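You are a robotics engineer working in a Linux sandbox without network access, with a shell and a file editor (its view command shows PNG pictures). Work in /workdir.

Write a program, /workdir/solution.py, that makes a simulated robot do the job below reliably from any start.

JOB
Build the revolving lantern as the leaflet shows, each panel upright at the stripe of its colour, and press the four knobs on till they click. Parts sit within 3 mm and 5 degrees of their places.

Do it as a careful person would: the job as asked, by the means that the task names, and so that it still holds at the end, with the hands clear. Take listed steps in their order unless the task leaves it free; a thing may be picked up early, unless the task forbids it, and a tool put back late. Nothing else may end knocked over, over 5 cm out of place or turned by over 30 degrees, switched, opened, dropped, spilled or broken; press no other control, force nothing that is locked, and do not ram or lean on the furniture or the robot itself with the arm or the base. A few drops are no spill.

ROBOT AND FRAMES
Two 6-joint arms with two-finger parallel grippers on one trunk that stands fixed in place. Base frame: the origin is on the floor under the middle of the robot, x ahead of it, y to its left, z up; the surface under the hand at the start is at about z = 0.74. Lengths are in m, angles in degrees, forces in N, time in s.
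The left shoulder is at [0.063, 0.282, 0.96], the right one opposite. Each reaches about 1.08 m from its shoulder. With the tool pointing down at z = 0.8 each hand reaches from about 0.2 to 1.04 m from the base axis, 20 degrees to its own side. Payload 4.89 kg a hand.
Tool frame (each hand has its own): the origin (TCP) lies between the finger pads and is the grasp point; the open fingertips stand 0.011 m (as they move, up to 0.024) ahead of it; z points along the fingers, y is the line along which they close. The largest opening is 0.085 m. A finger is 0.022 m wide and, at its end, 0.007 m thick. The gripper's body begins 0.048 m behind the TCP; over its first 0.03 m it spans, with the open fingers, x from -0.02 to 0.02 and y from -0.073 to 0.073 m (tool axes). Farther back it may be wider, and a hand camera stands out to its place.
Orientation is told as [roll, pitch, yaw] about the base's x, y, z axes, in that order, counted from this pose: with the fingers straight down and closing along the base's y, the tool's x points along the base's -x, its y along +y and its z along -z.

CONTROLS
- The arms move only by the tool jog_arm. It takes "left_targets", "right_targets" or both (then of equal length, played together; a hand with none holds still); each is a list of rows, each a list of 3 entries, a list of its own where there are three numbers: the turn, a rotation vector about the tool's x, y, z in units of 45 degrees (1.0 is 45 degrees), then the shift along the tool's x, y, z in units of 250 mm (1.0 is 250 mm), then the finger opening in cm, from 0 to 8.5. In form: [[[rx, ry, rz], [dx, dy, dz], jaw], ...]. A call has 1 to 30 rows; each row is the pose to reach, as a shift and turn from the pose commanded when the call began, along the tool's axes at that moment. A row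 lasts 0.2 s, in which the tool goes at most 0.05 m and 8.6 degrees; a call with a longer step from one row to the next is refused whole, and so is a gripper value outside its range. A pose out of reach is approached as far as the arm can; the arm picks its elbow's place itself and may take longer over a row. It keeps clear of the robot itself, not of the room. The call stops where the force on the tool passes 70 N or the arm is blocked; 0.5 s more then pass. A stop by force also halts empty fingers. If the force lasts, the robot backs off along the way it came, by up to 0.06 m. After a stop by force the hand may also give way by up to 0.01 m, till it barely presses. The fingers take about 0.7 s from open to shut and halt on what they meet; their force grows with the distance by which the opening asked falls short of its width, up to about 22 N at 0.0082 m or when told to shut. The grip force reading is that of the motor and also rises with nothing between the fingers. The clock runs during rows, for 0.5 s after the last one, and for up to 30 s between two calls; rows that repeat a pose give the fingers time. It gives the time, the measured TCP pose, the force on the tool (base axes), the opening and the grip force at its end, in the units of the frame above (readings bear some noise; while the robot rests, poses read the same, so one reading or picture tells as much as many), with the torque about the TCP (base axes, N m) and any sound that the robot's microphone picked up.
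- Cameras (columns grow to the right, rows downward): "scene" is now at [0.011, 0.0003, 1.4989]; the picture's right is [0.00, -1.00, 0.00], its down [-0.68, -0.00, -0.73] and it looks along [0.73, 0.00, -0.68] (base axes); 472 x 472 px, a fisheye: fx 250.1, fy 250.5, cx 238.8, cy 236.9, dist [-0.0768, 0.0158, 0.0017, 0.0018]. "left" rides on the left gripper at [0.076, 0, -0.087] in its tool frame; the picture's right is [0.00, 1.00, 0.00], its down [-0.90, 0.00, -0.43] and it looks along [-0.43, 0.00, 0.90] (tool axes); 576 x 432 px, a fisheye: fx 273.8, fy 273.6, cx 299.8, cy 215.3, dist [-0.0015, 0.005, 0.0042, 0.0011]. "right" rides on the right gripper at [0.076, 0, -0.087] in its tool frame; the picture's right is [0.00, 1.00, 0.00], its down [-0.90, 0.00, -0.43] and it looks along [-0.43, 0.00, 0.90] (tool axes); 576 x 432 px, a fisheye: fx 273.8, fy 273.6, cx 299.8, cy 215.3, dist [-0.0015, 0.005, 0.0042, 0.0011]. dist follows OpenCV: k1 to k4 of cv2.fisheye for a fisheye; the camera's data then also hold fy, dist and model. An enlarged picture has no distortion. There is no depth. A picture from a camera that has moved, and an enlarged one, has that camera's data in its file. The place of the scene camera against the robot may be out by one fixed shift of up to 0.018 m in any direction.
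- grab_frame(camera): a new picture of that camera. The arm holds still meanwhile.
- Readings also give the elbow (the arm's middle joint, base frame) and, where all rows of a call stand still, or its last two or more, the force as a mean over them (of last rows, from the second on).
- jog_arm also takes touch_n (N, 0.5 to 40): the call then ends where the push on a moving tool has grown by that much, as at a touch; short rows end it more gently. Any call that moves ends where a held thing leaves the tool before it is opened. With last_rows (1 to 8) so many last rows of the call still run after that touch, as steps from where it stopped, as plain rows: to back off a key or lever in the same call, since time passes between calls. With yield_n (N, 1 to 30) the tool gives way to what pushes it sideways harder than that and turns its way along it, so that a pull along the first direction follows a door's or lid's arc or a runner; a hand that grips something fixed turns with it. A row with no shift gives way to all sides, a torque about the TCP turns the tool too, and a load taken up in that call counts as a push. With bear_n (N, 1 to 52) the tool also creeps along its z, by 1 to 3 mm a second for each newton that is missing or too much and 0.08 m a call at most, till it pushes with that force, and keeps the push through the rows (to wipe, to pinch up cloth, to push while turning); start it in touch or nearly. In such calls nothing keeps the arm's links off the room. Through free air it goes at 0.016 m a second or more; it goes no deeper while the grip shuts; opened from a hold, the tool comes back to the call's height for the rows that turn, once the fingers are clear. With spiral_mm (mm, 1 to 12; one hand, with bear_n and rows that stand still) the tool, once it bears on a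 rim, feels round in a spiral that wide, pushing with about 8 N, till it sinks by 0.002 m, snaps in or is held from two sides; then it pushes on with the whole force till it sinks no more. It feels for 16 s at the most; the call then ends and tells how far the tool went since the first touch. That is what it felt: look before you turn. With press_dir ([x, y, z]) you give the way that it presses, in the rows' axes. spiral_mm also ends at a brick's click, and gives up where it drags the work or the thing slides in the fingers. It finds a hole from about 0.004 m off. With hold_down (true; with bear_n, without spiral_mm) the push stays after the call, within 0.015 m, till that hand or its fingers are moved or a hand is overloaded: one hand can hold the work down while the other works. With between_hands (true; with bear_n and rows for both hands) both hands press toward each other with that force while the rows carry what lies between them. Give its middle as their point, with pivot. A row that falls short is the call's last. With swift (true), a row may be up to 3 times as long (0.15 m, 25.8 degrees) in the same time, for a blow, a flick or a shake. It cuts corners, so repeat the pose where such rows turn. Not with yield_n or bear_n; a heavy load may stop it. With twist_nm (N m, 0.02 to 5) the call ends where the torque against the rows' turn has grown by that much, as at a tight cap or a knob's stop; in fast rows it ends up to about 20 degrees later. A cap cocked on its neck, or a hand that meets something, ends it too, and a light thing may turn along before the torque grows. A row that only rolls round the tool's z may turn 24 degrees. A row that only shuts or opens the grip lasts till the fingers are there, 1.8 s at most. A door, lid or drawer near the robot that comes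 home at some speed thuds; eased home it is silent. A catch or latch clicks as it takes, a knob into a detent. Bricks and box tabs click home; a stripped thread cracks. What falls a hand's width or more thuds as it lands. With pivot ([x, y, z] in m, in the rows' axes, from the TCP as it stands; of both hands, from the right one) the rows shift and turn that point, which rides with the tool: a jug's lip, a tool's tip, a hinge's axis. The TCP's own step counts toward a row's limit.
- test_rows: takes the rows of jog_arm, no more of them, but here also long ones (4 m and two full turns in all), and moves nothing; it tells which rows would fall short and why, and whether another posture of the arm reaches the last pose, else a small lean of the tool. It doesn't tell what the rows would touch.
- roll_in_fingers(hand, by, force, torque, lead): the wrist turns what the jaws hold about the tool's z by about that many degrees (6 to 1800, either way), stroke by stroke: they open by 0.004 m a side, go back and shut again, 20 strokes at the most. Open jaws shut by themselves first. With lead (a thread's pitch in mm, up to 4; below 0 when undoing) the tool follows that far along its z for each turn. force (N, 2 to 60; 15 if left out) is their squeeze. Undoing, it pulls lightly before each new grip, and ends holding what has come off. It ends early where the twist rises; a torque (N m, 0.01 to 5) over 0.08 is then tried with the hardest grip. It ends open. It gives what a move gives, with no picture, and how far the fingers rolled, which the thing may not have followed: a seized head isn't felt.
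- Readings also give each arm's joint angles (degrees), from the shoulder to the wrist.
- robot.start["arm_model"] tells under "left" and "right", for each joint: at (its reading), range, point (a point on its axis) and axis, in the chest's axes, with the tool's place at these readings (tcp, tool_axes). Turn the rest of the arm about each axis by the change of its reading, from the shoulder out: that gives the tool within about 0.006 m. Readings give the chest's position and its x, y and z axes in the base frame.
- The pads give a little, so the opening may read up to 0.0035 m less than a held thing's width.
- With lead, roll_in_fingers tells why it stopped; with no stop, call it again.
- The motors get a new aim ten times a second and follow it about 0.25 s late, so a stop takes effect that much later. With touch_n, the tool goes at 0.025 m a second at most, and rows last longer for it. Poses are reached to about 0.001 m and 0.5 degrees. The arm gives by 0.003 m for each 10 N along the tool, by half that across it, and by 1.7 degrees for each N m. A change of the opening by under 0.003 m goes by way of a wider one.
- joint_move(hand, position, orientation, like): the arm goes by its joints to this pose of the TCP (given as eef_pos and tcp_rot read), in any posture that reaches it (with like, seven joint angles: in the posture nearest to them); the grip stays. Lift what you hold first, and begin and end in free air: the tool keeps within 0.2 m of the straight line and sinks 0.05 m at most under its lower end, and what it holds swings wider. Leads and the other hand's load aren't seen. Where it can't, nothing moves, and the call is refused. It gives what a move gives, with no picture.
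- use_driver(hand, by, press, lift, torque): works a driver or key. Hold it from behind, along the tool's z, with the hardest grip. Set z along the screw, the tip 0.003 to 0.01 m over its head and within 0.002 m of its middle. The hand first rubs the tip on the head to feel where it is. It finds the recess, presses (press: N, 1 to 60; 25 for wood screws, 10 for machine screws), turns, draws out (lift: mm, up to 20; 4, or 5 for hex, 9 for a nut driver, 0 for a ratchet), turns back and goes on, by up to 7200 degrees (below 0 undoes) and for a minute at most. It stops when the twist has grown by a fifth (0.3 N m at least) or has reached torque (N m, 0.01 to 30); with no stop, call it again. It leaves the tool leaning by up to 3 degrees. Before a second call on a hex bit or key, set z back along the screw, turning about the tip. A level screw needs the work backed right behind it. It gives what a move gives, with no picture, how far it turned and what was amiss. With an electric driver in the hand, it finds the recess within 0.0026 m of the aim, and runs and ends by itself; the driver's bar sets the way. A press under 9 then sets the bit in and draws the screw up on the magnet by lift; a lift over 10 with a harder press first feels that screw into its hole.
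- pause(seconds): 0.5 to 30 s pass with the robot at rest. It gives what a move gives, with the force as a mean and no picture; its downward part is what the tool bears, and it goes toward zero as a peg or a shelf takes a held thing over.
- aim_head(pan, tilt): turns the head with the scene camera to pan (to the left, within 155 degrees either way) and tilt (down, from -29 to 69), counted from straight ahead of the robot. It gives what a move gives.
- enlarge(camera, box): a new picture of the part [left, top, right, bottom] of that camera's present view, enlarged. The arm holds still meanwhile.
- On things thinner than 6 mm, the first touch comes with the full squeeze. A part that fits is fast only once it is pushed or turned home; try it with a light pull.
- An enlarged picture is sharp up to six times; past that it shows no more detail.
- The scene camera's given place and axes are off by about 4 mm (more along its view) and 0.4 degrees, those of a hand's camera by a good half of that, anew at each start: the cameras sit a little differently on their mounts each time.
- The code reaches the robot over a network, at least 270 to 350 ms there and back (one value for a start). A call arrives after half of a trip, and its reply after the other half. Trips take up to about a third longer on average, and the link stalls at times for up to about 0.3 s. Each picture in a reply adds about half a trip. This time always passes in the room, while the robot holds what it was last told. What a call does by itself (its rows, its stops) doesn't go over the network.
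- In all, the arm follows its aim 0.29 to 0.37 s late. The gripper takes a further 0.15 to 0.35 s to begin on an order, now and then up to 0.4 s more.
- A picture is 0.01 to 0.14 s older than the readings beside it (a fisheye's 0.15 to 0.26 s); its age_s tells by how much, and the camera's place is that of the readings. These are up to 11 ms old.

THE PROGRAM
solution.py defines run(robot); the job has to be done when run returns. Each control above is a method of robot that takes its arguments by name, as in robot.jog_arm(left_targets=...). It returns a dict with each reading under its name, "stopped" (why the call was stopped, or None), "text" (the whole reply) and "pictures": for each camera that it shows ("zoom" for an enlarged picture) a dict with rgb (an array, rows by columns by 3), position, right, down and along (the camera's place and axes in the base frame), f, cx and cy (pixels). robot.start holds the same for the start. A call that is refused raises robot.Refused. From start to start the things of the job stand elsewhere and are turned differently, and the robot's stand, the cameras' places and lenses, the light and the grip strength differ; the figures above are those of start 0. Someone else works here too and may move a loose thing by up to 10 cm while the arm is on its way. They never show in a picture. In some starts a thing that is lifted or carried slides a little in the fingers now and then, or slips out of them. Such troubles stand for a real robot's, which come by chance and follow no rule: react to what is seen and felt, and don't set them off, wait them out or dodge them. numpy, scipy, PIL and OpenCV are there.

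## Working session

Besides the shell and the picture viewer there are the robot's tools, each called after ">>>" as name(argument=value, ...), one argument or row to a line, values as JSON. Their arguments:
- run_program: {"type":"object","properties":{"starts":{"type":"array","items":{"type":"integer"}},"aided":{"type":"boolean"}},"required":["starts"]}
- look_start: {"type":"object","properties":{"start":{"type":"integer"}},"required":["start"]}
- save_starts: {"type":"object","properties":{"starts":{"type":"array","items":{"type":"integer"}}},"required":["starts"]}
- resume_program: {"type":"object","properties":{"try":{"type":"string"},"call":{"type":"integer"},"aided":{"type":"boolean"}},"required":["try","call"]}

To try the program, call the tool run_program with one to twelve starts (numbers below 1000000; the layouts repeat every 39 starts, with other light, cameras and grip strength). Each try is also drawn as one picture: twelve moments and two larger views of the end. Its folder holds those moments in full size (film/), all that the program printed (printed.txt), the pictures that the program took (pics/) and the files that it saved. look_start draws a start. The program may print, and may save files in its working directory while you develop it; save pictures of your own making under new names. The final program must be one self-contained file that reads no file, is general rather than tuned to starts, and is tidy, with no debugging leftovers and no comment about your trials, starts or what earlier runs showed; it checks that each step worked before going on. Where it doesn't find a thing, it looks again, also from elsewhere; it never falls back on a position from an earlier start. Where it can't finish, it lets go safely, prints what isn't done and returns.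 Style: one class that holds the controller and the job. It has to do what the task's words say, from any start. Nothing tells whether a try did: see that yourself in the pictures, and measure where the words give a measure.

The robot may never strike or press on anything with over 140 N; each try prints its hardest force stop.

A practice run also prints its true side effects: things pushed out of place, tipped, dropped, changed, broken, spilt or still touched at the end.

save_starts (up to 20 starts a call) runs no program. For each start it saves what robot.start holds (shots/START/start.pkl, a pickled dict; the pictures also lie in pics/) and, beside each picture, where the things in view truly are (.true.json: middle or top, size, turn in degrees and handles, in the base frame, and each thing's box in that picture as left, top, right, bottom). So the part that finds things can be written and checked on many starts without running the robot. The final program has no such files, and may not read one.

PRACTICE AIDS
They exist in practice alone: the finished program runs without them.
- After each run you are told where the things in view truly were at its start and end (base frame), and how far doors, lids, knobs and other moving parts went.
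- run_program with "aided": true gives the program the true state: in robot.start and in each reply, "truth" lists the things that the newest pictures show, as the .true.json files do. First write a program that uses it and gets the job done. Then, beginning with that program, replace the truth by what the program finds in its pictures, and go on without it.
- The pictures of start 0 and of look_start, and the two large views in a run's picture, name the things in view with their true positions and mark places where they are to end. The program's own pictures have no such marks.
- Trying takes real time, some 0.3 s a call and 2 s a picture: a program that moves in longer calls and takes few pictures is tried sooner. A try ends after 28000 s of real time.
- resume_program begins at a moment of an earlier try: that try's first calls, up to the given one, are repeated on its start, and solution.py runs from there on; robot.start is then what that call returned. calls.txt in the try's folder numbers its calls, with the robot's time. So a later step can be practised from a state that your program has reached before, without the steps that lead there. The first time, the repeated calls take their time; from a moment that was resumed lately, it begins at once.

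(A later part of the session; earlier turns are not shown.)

```bash
cd /workdir && ls && wc -l src/*.py && cat src/a_geom.py src/b_shapes.py
```

```text
ba0.py
ba1.py
c0.npy
c1.npz
dev.py
exp_survey.py
floors.pkl
g1.py
g2.py
lay.py
lg.sh
lib0.py
marks.pkl
mk.py
mont.py
off.py
pics
runs
shots
shp.py
solution.py
src
start0
t1.py
t10.py
t11.py
t12.py
t13.py
t2.py
t3.py
t4.py
t5.py
t6.py
t7.py
t8.py
t9.py
vis0.py
x1.py
x2.py
  223 src/a_geom.py
  171 src/b_shapes.py
  269 src/c_vision.py
   90 src/d_parts.py
  711 src/e_builder.py
 1464 total
"""Builds the revolving lantern with a two-armed robot.

The hand cameras are first calibrated on the lantern's floor. Then each part is found by its
colour, measured by fitting its edges, picked up, measured again in the hand, put in by touch and
checked in its place. Lengths are in metres and angles in degrees; the tables of shapes are in
millimetres. A pose is a 4 x 4 matrix.
"""
from itertools import permutations, product
from types import SimpleNamespace as Record

import cv2
import numpy as np
from scipy.optimize import least_squares
from scipy.sparse.csgraph import dijkstra
from scipy.spatial.transform import Rotation

MM = 0.001
X, Y, Z = np.eye(3)
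HANDS = ("left", "right")
OTHER = {"left": "right", "right": "left"}
SIDE = {"left": 1, "right": -1}


# ---------------------------------------------------------------------------------------- poses

def pose_at(position=(0, 0, 0), yaw=0.0, pitch=0.0, roll=0.0):
    pose = np.eye(4)
    pose[:3, :3] = Rotation.from_euler("xyz", [roll, pitch, yaw], degrees=True).as_matrix()
    pose[:3, 3] = position
    return pose


def tool_at(position, yaw=0.0, pitch=0.0, roll=0.0):
    """The tool's pose for angles as the robot tells them: all zero is fingers down."""
    return pose_at(position, yaw, pitch, roll) @ np.diag([-1.0, 1.0, -1.0, 1.0])


def tool_angles(pose):
    """Yaw, pitch and roll of a tool's pose."""
    return Rotation.from_matrix(pose[:3, :3] * [-1, 1, -1]).as_euler("xyz", degrees=True)[::-1]


def nudge(step):
    """The pose for a shift and a rotation vector in radians; also for a stack of them."""
    step = np.asarray(step, float)
    pose = np.zeros(step.shape[:-1] + (4, 4))
    pose[..., :3, :3] = Rotation.from_rotvec(step[..., 3:]).as_matrix()
    pose[..., :3, 3] = step[..., :3]
    pose[..., 3, 3] = 1
    return pose


def shifted(pose, shift):
    moved = pose.copy()
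    moved[:3, 3] += shift
    return moved


def backed(pose, length):
    """A tool's pose, drawn back along its fingers."""
    return shifted(pose, -length * pose[:3, 2])


def between(first, second, share):
    turn = Rotation.from_matrix(first[:3, :3].T @ second[:3, :3]).as_rotvec()
    return shifted(first @ nudge([0, 0, 0, *share * turn]), share * (second - first)[:3, 3])


def inverse(pose):
    return np.linalg.inv(pose)


def carry(pose, points):
    """Points of a frame, told in the frame in which its pose is given."""
    return np.asarray(points) @ pose[:3, :3].T + pose[:3, 3]


def unit(vectors):
    return vectors / np.maximum(np.linalg.norm(vectors, axis=-1, keepdims=True), 1e-12)


def wrap(angle, period=360.0):
    return (angle + period / 2) % period - period / 2


def yaw_of(pose):
    return np.degrees(np.arctan2(pose[1, 0], pose[0, 0]))


def lean_of(pose):
    return np.degrees(np.arccos(np.clip(pose[2, 2], -1, 1)))


def turn_between(first, second):
    return np.degrees(Rotation.from_matrix(first[:3, :3].T @ second[:3, :3]).magnitude())


def gap_between(first, second):
    return np.linalg.norm(first[:3, 3] - second[:3, 3])


# --------------------------------------------------------------------------------------- solids
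# A solid is a box, or a cylinder along its z, given by its pose and its half sizes.

def block(x, y, z, is_round=False):
    """A solid from its three ranges in millimetres; a single number n stands for (-n, n)."""
    low, high = np.array([(-r, r) if np.isscalar(r) else r for r in (x, y, z)], float).T * MM
    return Record(pose=pose_at((low + high) / 2), half=abs(high - low) / 2, is_round=is_round)


def rod(radius, z):
    return block(radius, radius, z, is_round=True)


def placed(pose, solids):
    return [Record(pose=pose @ s.pose, half=s.half, is_round=s.is_round) for s in solids]


def skeleton(solids, spacing=0.008):
    """Points along the edges of solids."""
    points = [np.zeros((0, 3))]
    for solid in solids:
        ticks = [np.linspace(-h, h, int(2 * h / spacing) + 2) for h in solid.half]
        if solid.is_round:
            angles = np.linspace(0, 2 * np.pi, 4 + int(4 * solid.half[0] / spacing), False)
            own = [(solid.half[0] * np.cos(a), solid.half[0] * np.sin(a), z)
                   for k, a in enumerate(angles)
                   for z in (ticks[2][[0, -1]] if k % 3 else ticks[2])]
        else:
            ends = [t[[0, -1]] for t in ticks]
            own = [p for k in range(3) for p in product(*ends[:k], ticks[k], *ends[k + 1:])]
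        points.append(carry(solid.pose, own))
    return np.concatenate(points)


def distance(points, solids):
    """For each point the distance to the nearest solid; below zero inside one."""
    nearest = np.full(len(points), np.inf)
    for solid in solids:
        local = (points - solid.pose[:3, 3]) @ solid.pose[:3, :3]
        out = abs(local) - solid.half
        if solid.is_round:
            out[:, 0] = np.hypot(local[:, 0], local[:, 1]) - solid.half[0]
            out[:, 1] = -np.inf
        outside = np.sqrt((np.maximum(out, 0) ** 2).sum(1))
        nearest = np.minimum(nearest, outside + np.minimum(out.max(1), 0))
    return nearest


def hidden(points, eye, solids, margin=0.0):
    """Which points lie behind a solid, grown by the margin, as seen from the eye."""
    behind = np.zeros(len(points), bool)
    for solid in solids:
        start = (eye - solid.pose[:3, 3]) @ solid.pose[:3, :3]
        ray = (points - eye) @ solid.pose[:3, :3] + 1e-12
        half = solid.half + margin
        near, far = (-half - start) / ray, (half - start) / ray
        enter, leave = np.minimum(near, far).max(1), np.maximum(near, far).min(1)
        if solid.is_round:
            square = (ray[:, :2] ** 2).sum(1)
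            middle = -(ray[:, :2] @ start[:2]) / square
            chord = middle ** 2 - (start[:2] @ start[:2] - half[0] ** 2) / square
            chord = np.sqrt(np.maximum(chord, 0))
            enter, leave = np.maximum(enter, middle - chord), np.minimum(leave, middle + chord)
        behind |= (enter < leave) & (enter < 1) & (enter > 0)
    return behind


# ---------------------------------------------------------------------------------------- robot

UPPER_ARM, FOREARM, WRIST_OFFSET, WRIST_LINK, TOOL_LENGTH = 0.425, 0.392, 0.134, 0.1, 0.242
WIDE_OPEN = 0.085
CAMERA_MOUNT = np.array([[0, -0.9028, -0.43, 0.076], [1, 0, 0, 0],
                         [0, -0.43, 0.9028, -0.087], [0, 0, 0, 1]])


def fingertip(opening):
    """How far the fingertips stand ahead of the TCP."""
    swing = (opening / 2 - 0.0055) / 0.0573
    return 0.0243 - 0.0573 * (1 - np.sqrt(1 - swing ** 2))


def gripper_solids(opening):
    """The gripper with its camera in the tool's frame; the first two solids are the pads."""
    half, tip = opening / 2 / MM, fingertip(opening) / MM
    finger = [(11, 0, 8, tip - 38, tip), (10, 8, 15, tip - 42, tip - 6),
              (14, 1, 33, tip - 58, tip - 38), (18, 1, 45 - half / 4, tip - 72, tip - 52)]
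    solids = [block(x, (side * (half + inner), side * (half + outer)), (back, front))
              for x, inner, outer, back, front in finger for side in (1, -1)]
    return solids + [block(20, 65 + half / 4, (-95, -47)), rod(39, (-290, -93)),
                     block((62, 100), 16, (-116, -78)), block((35, 70), 6, (-125, -98)),
                     block((-55, -28), 17, (-121, -78))]


def arm_posture(shoulder, side, pose):
    """How an arm with its elbow up holds the tool at a pose, or None if it cannot.

    Gives the arm's heading, the wrist's turn, the reach that is left and the line of the links.
    """
    wrist = pose[:3, 3] - TOOL_LENGTH * pose[:3, 2]
    out = (wrist - shoulder)[:2]
    if np.hypot(*out) < 0.28:
        return None
    heading = np.arctan2(out[1], out[0]) + side * np.arcsin(WRIST_OFFSET / np.hypot(*out))
    ahead = np.array([np.cos(heading), np.sin(heading), 0])
    across = np.array([ahead[1], -ahead[0], 0])
    link = np.cross(across, pose[:3, 2])
    if np.linalg.norm(link) < 0.35:
        return None
    link, inward = unit(link), side * across
    forearm_end = wrist - WRIST_LINK * link - WRIST_OFFSET * inward
    span = np.linalg.norm(forearm_end - shoulder)
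    turn = np.degrees(np.arctan2(-pose[:3, 1] @ link, -pose[:3, 0] @ link))
    if span > UPPER_ARM + FOREARM - 0.003 or abs(turn) > 170:
        return None
    line = (forearm_end - shoulder) / span
    along = (UPPER_ARM ** 2 - FOREARM ** 2 + span ** 2) / (2 * span)
    elbow = shoulder + along * line + np.sqrt(UPPER_ARM ** 2 - along ** 2) * np.cross(across, line)
    links = [shoulder + WRIST_OFFSET * inward, elbow + WRIST_OFFSET * inward, elbow, forearm_end,
             forearm_end + WRIST_OFFSET * inward, wrist]
    return Record(heading=np.degrees(heading), turn=turn, reach_left=UPPER_ARM + FOREARM - span,
                  links=np.concatenate([np.linspace(a, b, 6) for a, b in zip(links, links[1:])]))


# ---------------------------------------------------------------------------------------- edges
# An edge point is a row: place, direction, the normals of its two faces, and its sort.

CREASE, SMOOTH, MARK, WHITE_LINE = range(4)


def line(start, end, first, second, sort=CREASE):
    start, end = np.array(start, float) * MM, np.array(end, float) * MM
    count = int(np.clip(np.linalg.norm(end - start) / 0.002, 3, 20))
    return [np.r_[start + (end - start) * t, unit(end - start), first, second, sort]
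            for t in (np.arange(count) + 0.75) / (count + 0.5)]


def rectangle(x, y):
    """Its corners, anticlockwise; a single number n stands for the range (-n, n)."""
    (x0, x1), (y0, y1) = [(-r, r) if np.isscalar(r) else r for r in (x, y)]
    return [(x0, y0), (x1, y0), (x1, y1), (x0, y1)]


def quarter_turned(corners, quarters):
    return [tuple(carry(pose_at(yaw=90 * quarters), (x, y, 0))[:2]) for x, y in corners]


def sides(corners):
    return list(zip(corners, corners[1:] + corners[:1]))


def prism(corners, bottom, top):
    """The edges of an upright prism; its body lies to the left of the way round its corners."""
    walls = [unit(np.array([b[1] - a[1], a[0] - b[0], 0.0])) for a, b in sides(corners)]
    rows = []
    for k, (a, b) in enumerate(sides(corners)):
        rows += line((*a, bottom), (*a, top), walls[k - 1], walls[k])
        rows += line((*a, top), (*b, top), walls[k], Z)
        rows += line((*a, bottom), (*b, bottom), walls[k], -Z)
    return rows


def marking(corners, height, sort=MARK):
    """An outline on a level face; a white line has its white to the left of the way round."""
    return [row for a, b in sides(corners) for row in line((*a, height), (*b, height), Z, Z, sort)]


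def ring(radius, height, middle=(0, 0), below=(0, 1), above=(0, 1), sort=MARK):
    """A level circle; the normals of its faces are given as (outward, upward)."""
    rows = []
    for angle in np.linspace(0, 2 * np.pi, int(np.clip(4 * radius, 12, 72)), False):
        out = np.array([np.cos(angle), np.sin(angle), 0])
        rows.append(np.r_[(radius * out + (*middle, height)) * MM, np.cross(Z, out),
                          below[0] * out + below[1] * Z, above[0] * out + above[1] * Z, sort])
    return rows


def slopes(profile):
    """The normals, as (outward, upward), along a profile of (radius, height) from the bottom."""
    return [unit(np.array([b[1] - a[1], a[0] - b[0]], float)) for a, b in zip(profile, profile[1:])]


def rims(profile):
    normals = slopes(profile)
    return [row for corner, below, above in zip(profile[1:], normals, normals[1:])
            for row in ring(*corner, (0, 0), below, above, SMOOTH if below @ above > 0.6 else CREASE)]


def flanks(profile, eye):
    """The straight pieces of a turned body's outline, as seen from the eye."""
    rows = []
    for (a, b), (out, up) in zip(zip(profile, profile[1:]), slopes(profile)):
        cosine = (a[0] * MM * out - up * (eye[2] - a[1] * MM)) / (out * np.hypot(*eye[:2]) + 1e-9)
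        for side in (1, -1) if abs(cosine) < 1 else ():
            angle = np.arctan2(eye[1], eye[0]) + side * np.arccos(cosine)
            ray = np.array([np.cos(angle), np.sin(angle), 0])
            normal, toward = out * ray + up * Z, 0.05 * unit(eye)
            rows += line(a[0] * ray + a[1] * Z, b[0] * ray + b[1] * Z,
                         normal + toward, normal - toward, SMOOTH)
    return rows


# --------------------------------------------------------------------------------------- shapes
# Each shape stands on its z = 0. Probes are places (x, y, z) with the colour that shows there.

FLOOR_TOP, CORNER, TENON, POST_TOP, PIN_TOP = 30, 65, 20, 151, 170
CANDLE_HOLE = (0, -23)
STRIPES = ("green", "blue", "red", "yellow")
CORNERS = rectangle(CORNER, CORNER)
POST_SLOTS = (-78, -26, 26, 78)
PANEL_SLOTS = (-63, -21, 21, 63)


def shape(solids, edges=(), profiles=(), probes=(), period=None):
    """A turned shape has no period; another looks the same after a turn by its period."""
    edges = list(edges) + [row for profile in profiles for row in rims(profile)]
    return Record(solids=solids, edges=np.array(edges), profiles=profiles, probes=probes,
                  period=period, skeleton=skeleton(solids))


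def probes(colour, height, places):
    return [(x, y, height, colour) for x, y in places]


def around(radius, count=8):
    return [(radius * np.cos(a), radius * np.sin(a)) for a in np.linspace(0, 2 * np.pi, count, False)]


def floor_shape():
    edges = prism(rectangle(90, 90), 0, FLOOR_TOP) + ring(13.3, FLOOR_TOP, CANDLE_HOLE)
    marks = probes("red", FLOOR_TOP, rectangle(45, 45) + rectangle(80, 80))
    for k, colour in enumerate(STRIPES):
        socket = rectangle(*[(CORNER - 6.7, CORNER + 6.7)] * 2)
        edges += marking(quarter_turned(socket, k), FLOOR_TOP)
        edges += marking(quarter_turned(rectangle((72, 87), 50), k), FLOOR_TOP, WHITE_LINE)
        edges += marking(quarter_turned(rectangle((74, 85), 48)[::-1], k), FLOOR_TOP, WHITE_LINE)
        marks += probes(colour, FLOOR_TOP, quarter_turned([(79.5, y) for y in (-42, -20, 20, 42)], k))
    return shape([block(90, 90, (0, FLOOR_TOP)), rod(1.6, (FLOOR_TOP, 137))], edges,
                 probes=marks, period=360)


def post_shape():
    """The grooves face +x and +y."""
    section = [(-9, -9), (9, -9), (9, -2.8), (3, -2.8), (3, 2.8), (9, 2.8), (9, 9), (2.8, 9),
               (2.8, 3), (-2.8, 3), (-2.8, 9), (-9, 9)]
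    return shape([block(9, 9, (TENON, POST_TOP)), block(6, 6, (0, TENON)),
                  rod(2.7, (POST_TOP, PIN_TOP))],
                 prism(section, TENON, POST_TOP) + prism(rectangle(5.8, 5.8), 0, TENON),
                 [[(2.7, POST_TOP), (2.7, PIN_TOP - 3.5), (1.2, PIN_TOP), (0, PIN_TOP)]], period=360)


def frame_shape():
    edges = prism(rectangle(79, 79), 0, 9) + prism(rectangle(51, 51)[::-1], 0, 9)
    edges += [row for corner in CORNERS for row in ring(3.8, 9, corner)]
    bars = [block((51, 79), 79, (0, 9)), block((-79, -51), 79, (0, 9)),
            block(51, (51, 79), (0, 9)), block(51, (-79, -51), (0, 9))]
    marks = []
    for k in range(4):
        marks += probes("red", 9, quarter_turned([(56, 0), (74, 0), (65, 35), (65, -35), (74, 74)], k))
        marks += probes("table", 0, quarter_turned([(35, 35), (92, 45), (92, -45)], k))
    return shape(bars, edges, probes=marks, period=90)


def holder_shape(x, y, height, marks):
    """A wooden block with bare table round it."""
    marks = marks + probes("wood", height, rectangle(x - 5, y - 5) + [(0, y - 5), (0, 5 - y)])
    marks += probes("table", 0, rectangle(x + 14, y + 14))
    return shape([block(x, y, (0, height))], prism(rectangle(x, y), 0, height),
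                 probes=marks, period=180)


KNOB_PROFILE = [(0, 0), (9.2, 0), (9.5, 3), (9.5, 10), (7.4, 16), (3.4, 20), (0, 24)]
SHAPES = {
    "floor": floor_shape(),
    "post": post_shape(),
    "frame": frame_shape(),
    "panel": shape([block(2, 61, (0, 130))], prism(rectangle(2, 61), 0, 130), period=180),
    "candle": shape([rod(12, (0, 38))], profiles=[[(0, 0), (12, 0), (12, 38), (0, 38)]],
                    probes=probes("wax", 20, around(5, 4)) + probes("wax", 38, around(7, 6))
                    + probes("bare", 19, around(28))),
    "drum": shape([rod(41.5, (0, 70)), rod(7, (70, 89))],
                  profiles=[[(0, 0), (41.5, 0), (41.5, 70), (0, 70)], [(7, 72), (7, 89), (0, 89)]],
                  probes=probes("yellow", 68, around(18, 7) + around(30, 11))
                  + probes("other", 68, around(50))),
    "knob": shape([rod(9.4, (0, 12)), rod(5, (12, 21))], profiles=[KNOB_PROFILE],
                  probes=probes("yellow", 10, around(4, 4)) + probes("table", 0, around(27))),
    "post block": holder_shape(30, 105, 30, probes(
        "wood", 30, product((-22, 22), (-52, 0, 52))) + probes(
        "table", 0, product((-44, 44), (-52, 0, 52)))),
    "rack": holder_shape(85, 75, 26, probes(
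        "paint", 134, product(PANEL_SLOTS, (-50, 0, 50))) + probes(
        "wood", 26, product((-42, 42), (-69, 69)))),
}
```

```bash
cd /workdir && cat src/c_vision.py src/d_parts.py
```

```text
# --------------------------------------------------------------------------------------- vision
# A shot is an undistorted picture with its camera's pose, and the solids that may hide things.

def project(shot, points):
    local = (points - shot.pose[:3, 3]) @ shot.pose[:3, :3]
    return shot.centre + shot.focal * local[..., :2] / np.maximum(local[..., 2:], 0.01)


def sample(image, pixels):
    """An image's values at an array of (column, row); zero outside it."""
    flat = pixels.reshape(len(pixels), -1, 2).astype(np.float32)
    return cv2.remap(image, flat, None, cv2.INTER_LINEAR).reshape(pixels.shape[:-1] + image.shape[2:])


def in_view(shot, pixels, border=5):
    return ((pixels > border) & (pixels < np.array(shot.size) - border)).all(-1)


def colour_maps(image, table):
    """How well each pixel shows each colour, given the colour in which the table appears."""
    balanced = cv2.GaussianBlur(image, (0, 0), 0.7) / np.float32(table)
    hue, saturation, value = cv2.split(cv2.cvtColor(balanced, cv2.COLOR_RGB2HSV))

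    def ramp(values, low, high):
        return np.clip((values - low) / (high - low), 0, 1)

    def tint(middle, width, least):
        return (ramp(abs(wrap(hue - middle)), width + 4, width - 2) * ramp(value, 0.08, 0.16)
                * ramp(saturation, least - 0.1, least + 0.05))

    maps = {"red": tint(358, 14, 0.3), "wood": tint(26, 8, 0.45), "yellow": tint(46, 8, 0.5),
            "green": tint(135, 30, 0.35), "blue": tint(220, 20, 0.35),
            "table": ramp(saturation, 0.22, 0.12) * ramp(value, 0.4, 0.6)}
    maps["paint"] = np.max([maps[colour] for colour in STRIPES], axis=0)
    maps["other"] = 1 - maps["yellow"]
    nearby = cv2.blur(balanced * maps["table"][..., None], (45, 45))
    contrast = balanced * cv2.blur(maps["table"], (45, 45))[..., None] / (nearby + 1e-4)
    warm = ramp(contrast[..., 0] - contrast[..., 2], 0.03, 0.07)
    maps["wax"] = (np.maximum(warm, ramp(contrast.mean(2), 1.05, 1.11))
                   * ramp(saturation, 0.33, 0.25) * ramp(value, 0.5, 0.65))
    maps["bare"] = maps["table"] * (1 - maps["wax"])
    return maps


def search_table(form, shots, height, count):
    """The best few places on the table for a shape by its colours, as (score, pose)."""
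    cell = 0.003
    xs, ys = np.arange(0.45, 1.25, cell), np.arange(-0.85, 0.85, cell)
    grid = np.stack(np.meshgrid(xs, ys, [height], indexing="ij"), -1)[:, :, 0]
    layers = {}
    for z, colour in {probe[2:] for probe in form.probes}:
        total, views = np.zeros(grid.shape[:2], np.float32), 0.3
        for shot in shots:
            pixels = project(shot, grid + z * MM * Z)
            seen = sample(shot.open, pixels)
            total, views = total + seen * sample(shot.colours[colour], pixels), views + seen
        layers[z, colour] = np.pad(total / np.maximum(views - 0.3, 0.5), 50)
    colours = [probe[3] for probe in form.probes]
    best, best_yaw = np.zeros(grid.shape[:2]), np.zeros(grid.shape[:2])
    for yaw in np.arange(0, form.period or 1, 4):
        sums = dict.fromkeys(colours, 0)
        for x, y, z, colour in form.probes:
            row, column = 50 + np.rint(carry(pose_at(yaw=yaw), (x, y, 0))[:2] * MM / cell).astype(int)
            sums[colour] = sums[colour] + layers[z, colour][row:row + len(xs), column:column + len(ys)]
        score = np.prod([sums[c] / colours.count(c) for c in sums], axis=0) ** (1 / len(sums))
        best_yaw[score > best] = yaw
        best = np.maximum(best, score)
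    best = cv2.GaussianBlur(best, (0, 0), 0.8)
    found = []
    for _ in range(count):
        peak = np.unravel_index(best.argmax(), best.shape)
        found.append((best[peak], pose_at(grid[peak], wrap(best_yaw[peak], form.period or 360))))
        best[np.linalg.norm(grid - grid[peak], axis=-1) < form.skeleton[:, :2].max() + 0.008] = 0
    return found


def visible_edges(form, pose, shot):
    """The edge points of a shape that a shot should show, with whether each is a bold edge."""
    eye = carry(inverse(pose), shot.pose[:3, 3])
    rows = np.array([*form.edges, *(row for p in form.profiles for row in flanks(p, eye))])
    points, first, second, sort = rows[:, :3], rows[:, 6:9], rows[:, 9:12], rows[:, 12]
    toward = unit(eye - points)
    facing = ((first * toward).sum(1) > 0).astype(int) + ((second * toward).sum(1) > 0)
    keep = (facing == 1) | ((facing == 2) & (sort != SMOOTH))
    keep &= ~hidden(points + 0.0004 * (first + second), eye, form.solids)
    keep &= in_view(shot, project(shot, carry(pose, points)))
    keep &= abs((rows[:, 3:6] * toward).sum(1)) < 0.985
    keep[keep] = ~hidden(carry(pose, points[keep]), shot.pose[:3, 3], shot.blockers, 0.0005)
    return rows[keep], ((facing == 1) | (sort >= MARK))[keep]


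def edge_pixels(shot, pose, rows):
    """Where edge points fall in a shot, and the edges' normals there."""
    pixels = project(shot, carry(pose, rows[:, :3]))
    along = unit(project(shot, carry(pose, rows[:, :3] + 1e-4 * rows[:, 3:6])) - pixels)
    return pixels, np.stack([along[:, 1], -along[:, 0]], 1)


def edge_motion(shot, pose, rows, pivot):
    """How many pixels edge points move across their edges for each nudge about the pivot."""
    pixels, normals = edge_pixels(shot, pose, rows)
    moves = pivot @ nudge(1e-5 * np.eye(6)) @ inverse(pivot) @ pose
    return np.stack([((project(shot, carry(move, rows[:, :3])) - pixels) * normals).sum(1)
                     for move in moves], 1) / 1e-5


def find_edges(shot, pose, rows, reach):
    """For each edge point the way to the likeliest edge across it, in pixels, and its weight."""
    pixels, normals = edge_pixels(shot, pose, rows)
    steps = np.arange(-reach - 1, reach + 1.01, 0.5)
    places = pixels[:, None] + steps[:, None] * normals[:, None]
    by_column, by_row = sample(shot.slopes[0], places), sample(shot.slopes[1], places)
    across = by_column * normals[:, None, :1] + by_row * normals[:, None, 1:]
    along = by_row * normals[:, None, :1] - by_column * normals[:, None, 1:]
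    strength = np.linalg.norm(across, axis=2)
    white = rows[:, 12] == WHITE_LINE
    strength[white] = np.maximum(across[white].sum(2), 0)
    middle, before, after = strength[:, 1:-1], strength[:, :-2], strength[:, 2:]
    is_peak = (middle >= before) & (middle > after)
    is_peak &= middle > 2 * np.linalg.norm(along[:, 1:-1], axis=2)
    merit = is_peak * np.sqrt(middle) * np.exp(-0.5 * (steps[1:-1] / reach) ** 2)
    pick = np.arange(len(rows)), merit.argmax(1)
    middle, before, after = middle[pick], before[pick], after[pick]
    offset = steps[1:-1][pick[1]] + 0.25 * (before - after) / (before - 2 * middle + after - 1e-6)
    weight = is_peak[pick] * np.clip((middle - 1.2) / 3, 0, 1)
    return np.where(weight > 0, offset, 0), weight


def search_edges(form, pose, shots, spread, pivot):
    """Poses within twice the spread at which the shape's bold edges fall best on the pictures'."""
    views = []
    for shot in shots:
        rows, bold = visible_edges(form, pose, shot)
        if bold.sum() > 5:
            views.append((shot, rows[bold][::bold.sum() // 120 + 1]))
    if not views:
        return []
    motion = np.concatenate([edge_motion(shot, pose, rows, pivot) for shot, rows in views])
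    speed = np.sqrt((motion ** 2).mean(0)) * 1.4 + 1e-6
    step = 1.5
    while np.prod(2 * np.rint(2 * spread * speed / step) + 1) > 5000:
        step *= 1.3
    ticks = [np.arange(-n, n + 1) * step for n in np.rint(2 * spread * speed / step)]
    trials = np.array(list(product(*ticks))) / speed
    while True:
        moves = pivot @ nudge(trials) @ inverse(pivot) @ pose
        score = 0
        for shot, rows in views:
            normals = edge_pixels(shot, pose, rows)[1]
            doubled = np.stack([normals[:, 0] ** 2 - normals[:, 1] ** 2, 2 * normals.prod(1)], 1)
            points = rows[:, :3] @ moves[:, :3, :3].transpose(0, 2, 1) + moves[:, None, :3, 3]
            field = cv2.GaussianBlur(shot.field, (0, 0), 0.5 * step)
            score = score + (sample(field, project(shot, points)) * doubled).sum((1, 2))
        score = score * np.exp(-0.015 * ((trials / (spread + 1e-9)) ** 2).sum(1))
        chosen = []
        for k in np.argsort(-score)[:400]:
            if all(abs((trials[k] - trials[j]) * speed).max() > 1.5 * step for j in chosen):
                chosen.append(k)
                if len(chosen) == 6:
                    break
        if step < 2.5:
            return list(moves[chosen[:3]])
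        step /= 2
        ticks = [(-step, 0, step) if wide else (0,) for wide in 2 * spread * speed > step]
        trials = (trials[chosen, None] + np.array(list(product(*ticks))) / speed).reshape(-1, 6)


def refine_edges(form, pose, guess, shots, spread, pivot):
    """Pulls a shape's edges onto the pictures'; gives the pose and the share of edges that fit."""
    free = spread > 0
    for reach in (4, 3, 2, 2, 1.5):
        motions, offsets, weights, counted = [], [], [], []
        for shot in shots:
            rows, bold = visible_edges(form, pose, shot)
            if bold.sum() > 5:
                offset, weight = find_edges(shot, pose, rows, reach)
                motions.append(edge_motion(shot, pose, rows, pivot)[:, free])
                offsets.append(offset)
                weights.append(weight * np.where(bold, 1, 0.3 * (reach < 3)))
                counted.append(bold)
        if not motions:
            return Record(pose=pose, match=0.0)
        motion, offset, weight, bold = map(np.concatenate, (motions, offsets, weights, counted))
        moved = inverse(pivot) @ pose @ inverse(guess) @ pivot
        moved = np.r_[moved[:3, 3], Rotation.from_matrix(moved[:3, :3]).as_rotvec()][free]
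        step = np.zeros(6)
        for _ in range(5):
            trust = 0.5 * weight / (1 + ((offset - motion @ step[free]) / (0.35 * reach)) ** 2)
            step[free] = np.linalg.solve(
                motion.T @ (motion * trust[:, None]) + np.diag(spread[free] ** -2.0),
                motion.T @ (offset * trust) - moved / spread[free] ** 2)
        pose = pivot @ nudge(step) @ inverse(pivot) @ pose
    return Record(pose=pose, match=np.minimum(3 * weight[bold], 1).mean())


def fit_shape(form, guess, shots, spread, pivot=None):
    """A shape's pose in the shots near a guess, and the share of its edges that were found.

    The spread is the guess's doubt along and about the axes of the pivot, in mm and degrees.
    """
    pivot = guess if pivot is None else pivot
    spread = np.r_[np.array(spread[:3]) * MM, np.radians(spread[3:])]
    starts = [guess] + search_edges(form, guess, shots, spread, pivot)
    return max((refine_edges(form, start, guess, shots, spread, pivot) for start in starts),
               key=lambda fit: fit.match)


def make_shot(picture, tool, mount_error, hands):
    """A shot from an enlarged picture, with the images that the edge searches work on."""
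    given = pose_at(picture["position"])
    axes = np.array([picture["right"], picture["down"], picture["along"]]).T
    given[:3, :3] = Rotation.from_matrix(axes).as_matrix()
    image = np.asarray(picture["rgb"], np.float32)
    smooth = cv2.GaussianBlur(image, (0, 0), 0.9)
    slopes = [cv2.Scharr(smooth, -1, *order) / 32 for order in ((1, 0), (0, 1))]
    xx, yy, xy = [(slopes[a] * slopes[b]).sum(2) for a, b in ((0, 0), (1, 1), (0, 1))]
    return Record(pose=tool @ mount_error @ inverse(tool) @ given, tool=tool, focal=picture["f"],
                  centre=np.array([picture["cx"], picture["cy"]]), size=image.shape[1::-1],
                  image=image, slopes=slopes, hands=hands, blockers=hands,
                  field=np.dstack([xx - yy, 2 * xy]) / (xx + yy + 16)[..., None])


def add_colours(shot, height):
    """Gives a shot of the table its colour maps, and a map of where no hand is in the way."""
    pixels = np.stack(np.meshgrid(*[np.arange(0, n, 4) + 1.5 for n in shot.size]), -1)
    rays = np.dstack([(pixels - shot.centre) / shot.focal, np.ones(pixels.shape[:2])])
    rays = rays @ shot.pose[:3, :3].T
    eye = shot.pose[:3, 3]
    ground = eye + rays * (height - eye[2]) / np.minimum(rays[..., 2:], -0.05)
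    free = ~hidden(ground.reshape(-1, 3), eye, shot.hands, 0.002).reshape(pixels.shape[:2])
    shot.open = cv2.resize(free.astype(np.float32), shot.size)
    small = shot.image[1::4, 1::4]
    pale = free & (small.min(2) > 0.72 * small.max(2)) & (small.max(2) > 70)
    shot.colours = colour_maps(shot.image, np.median(small[pale], axis=0) if pale.any() else 200)


def solve_mounts(floor, views):
    """The floor's pose and each camera's error on its mount, from (hand, shot) views of the floor.

    Each view may be a little out of its given place; also gives by how much they mostly are.
    """
    marks = []
    for hand, shot in views:
        pose = fit_shape(SHAPES["floor"], floor, [shot], (4, 4, 4, 0.3, 0.3, 1.5)).pose
        rows = visible_edges(SHAPES["floor"], pose, shot)[0]
        rows = rows[rows[:, 12] == WHITE_LINE]
        pixels, normals = edge_pixels(shot, pose, rows)
        offset, weight = find_edges(shot, pose, rows, 1.5)
        marks.append((rows[:, :3], pixels + offset[:, None] * normals,
                      normals * ((weight > 0.5) & (abs(offset) < 0.8))[:, None]))
    doubt = np.r_[0.01, 0.01, 0.0005, 0.01, ([0.003] * 3 + [0.004] * 3) * 2, [0.0003] * 3 * len(views)]

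    def unpack(scaled):
        values = scaled * doubt
        errors = CAMERA_MOUNT @ nudge(values[4:16].reshape(2, 6)) @ inverse(CAMERA_MOUNT)
        return (floor @ nudge([*values[:3], 0, 0, values[3]]), dict(zip(HANDS, errors)),
                values[16:].reshape(-1, 3))

    def misfits(scaled):
        pose, errors, shifts = unpack(scaled)
        parts = [scaled]
        for (hand, shot), (points, pixels, normals), shift in zip(views, marks, shifts):
            seen = shot.tool @ inverse(shot.tool @ errors[hand]) @ shifted(pose, shift)
            parts.append(((project(shot, carry(seen, points)) - pixels) * normals).sum(1))
        return np.concatenate(parts)

    pose, errors, shifts = unpack(least_squares(misfits, np.zeros(len(doubt))).x)
    return pose, errors, np.percentile(abs(shifts).max(1), 80)


# ------------------------------------------------------------------------------------- handling

TILTS = (0, -10, 10, -18, 18, -25, 25, -30, 30, -35, 35, -42, 42, -50, 50)
ANY_YAW, QUARTERS = range(0, 360, 15), range(0, 360, 90)
STAND_OFF, HOVER, RELEASE = 0.075, 0.022, 0.008
LINK_RADIUS, TALLEST = 0.055, 0.197
ATTEMPTS = 5

# Where the tool stands (x, y) for wide shots of the table, in a first round and in later ones.
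OVERVIEW_SPOTS = (((0.76, 0.46), (0.74, 0.12)), ((0.7, 0.6), (0.8, 0.28), (0.64, 0.06)),
                  ((0.84, 0.5), (0.62, 0.32), (0.78, 0.04)))
# The tool's bearing, lean and spin, how far right and down the floor is in the picture, the range.
CALIBRATION_VIEWS = ((16, 35, 0, 0, 8, 0.44), (0, 12, 0, 0, -18, 0.26), (0, 20, 50, -20, 0, 0.26),
                     (0, 25, 115, 0, 12, 0.26), (0, 20, -50, 20, 5, 0.26),
                     (0, 25, -115, 0, -12, 0.26), (-25, 25, 0, 0, 5, 0.42))


def handling(width, low, depth, yaws, spots=((0, 0),), margin=10, push=4, tilts=TILTS):
    """How a thing is held; lengths in millimetres.

    The fingers reach down to the height low, and the spot lies the depth behind their tips. They
    come with the margin to either side, and put the thing in with the push at most.
    """
    grips = []
    for yaw, tilt, (along, across) in product(yaws, tilts, spots):
        sine = np.sin(np.radians(tilt))
        tips = tool_at(np.array([along - depth * sine, across, low + 11 * abs(sine)]) * MM, 0, tilt)
        grips.append(Record(pose=pose_at(yaw=yaw) @ backed(tips, fingertip(width * MM)),
                            yaw=yaw, tilt=tilt, style=(tilt, along, across)))
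    return Record(grips=grips, width=width * MM, opening=(width + 2 * margin) * MM, push=push)


HANDLING = {
    "candle": handling(24, 22, 8, ANY_YAW, push=6),
    "drum": handling(14, 73, 8, ANY_YAW),
    "post": handling(18, 116, 17, QUARTERS, margin=7, push=10),
    "panel": handling(4, 100, 15, (90, 270), ((0, 0), (-15, 0), (15, 0)), margin=7, push=6),
    "frame": handling(28, 2, 0, QUARTERS, ((0, -CORNER), (0, CORNER))),
    "knob": handling(19, 3, 8, ANY_YAW),
}
# The floor is drawn by its spindle and the rack by a panel; open fingers shove them back.
DRAWING = {"floor": handling(3.2, FLOOR_TOP + 4, 10, ANY_YAW),
           "rack": handling(4, 88, 20, (90, 270), margin=7)}
SHOVE_GAP = 12
SHOVING = {name: handling(60, 8, 0, (0,), ((-half - 11 - SHOVE_GAP, 0),), 0, tilts=(-18, -25, -35))
           for name, half in (("floor", 90), ("rack", 85))}


def place_in(holder, seat, entry=0.0, **details):
    """A seat in a holder's frame, or on the table; a part meets it at the entry above the seat."""
    return Record(holder=holder, seat=seat, entry=entry, **details)


def lantern_place(title, kind, spot, height, entry, yaw=0, colour=None):
    return place_in("floor", pose_at(np.array([*spot, height]) * MM, yaw), entry * MM,
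                    title=title, kind=kind, colour=colour)


CORNER_NAMES = ("red-yellow", "yellow-green", "green-blue", "blue-red")
FRAME_SEAT = FLOOR_TOP - TENON + POST_TOP
POST_PLACES = [lantern_place(f"{name} post", "post", CORNERS[k], FLOOR_TOP - TENON, TENON, 90 * k)
               for k, name in enumerate(CORNER_NAMES)]
PANEL_PLACES = [lantern_place(f"{colour} panel", "panel", quarter_turned([(CORNER, 0)], k)[0],
                              FLOOR_TOP, POST_TOP - TENON, 90 * k, colour)
                for k, colour in enumerate(STRIPES)]
KNOB_PLACES = [lantern_place(f"{name} knob", "knob", CORNERS[k], FRAME_SEAT + 9, 11)
               for k, name in enumerate(CORNER_NAMES)]
LEAFLET_STEPS = [lantern_place("candle", "candle", CANDLE_HOLE, FLOOR_TOP - 20, 20),
                 lantern_place("drum", "drum", (0, 0), 61, 77),
                 *[POST_PLACES[k] for k in (2, 1, 3, 0)],
                 *[PANEL_PLACES[k] for k in (1, 0, 3, 2)],
                 lantern_place("frame", "frame", (0, 0), FRAME_SEAT, 20),
                 *[KNOB_PLACES[k] for k in (1, 2, 0, 3)]]
FARTHEST_PLACES = (PANEL_PLACES[0], POST_PLACES[2], PANEL_PLACES[3])

# How far a thing's pose is in doubt (mm along and degrees about its axes) where it stands, when
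# it is looked at again, and in the hand (the tool's axes).
STANDING = {"post": (2, 2, 0, 0.5, 0.5, 3), "panel": (1, 2, 0, 0, 2, 1),
            "candle": (4, 4, 0, 0, 0, 0), "drum": (4, 4, 0, 0, 0, 0), "knob": (4, 4, 0, 0, 0, 0),
            "floor": (3, 3, 0, 0, 0, 1.5), "frame": (4, 4, 0, 0, 0, 2),
            "rack": (4, 4, 0, 0, 0, 2), "post block": (4, 4, 0, 0, 0, 2)}
SEATED = (1, 1, 2, 1.5, 1.5, 2)
DRAGGED = (5, 5, 0, 0, 0, 5)
IN_HAND = (4, 0.4, 4, 0.5, 4, 0.5)
GOOD_MATCH = 0.5

# Sideways tries, in millimetres, for a part that lands on the rim of its place.
PECKS = [(0, 0)] * 3 + around(0.7, 4) + around(1.4, 7)
```

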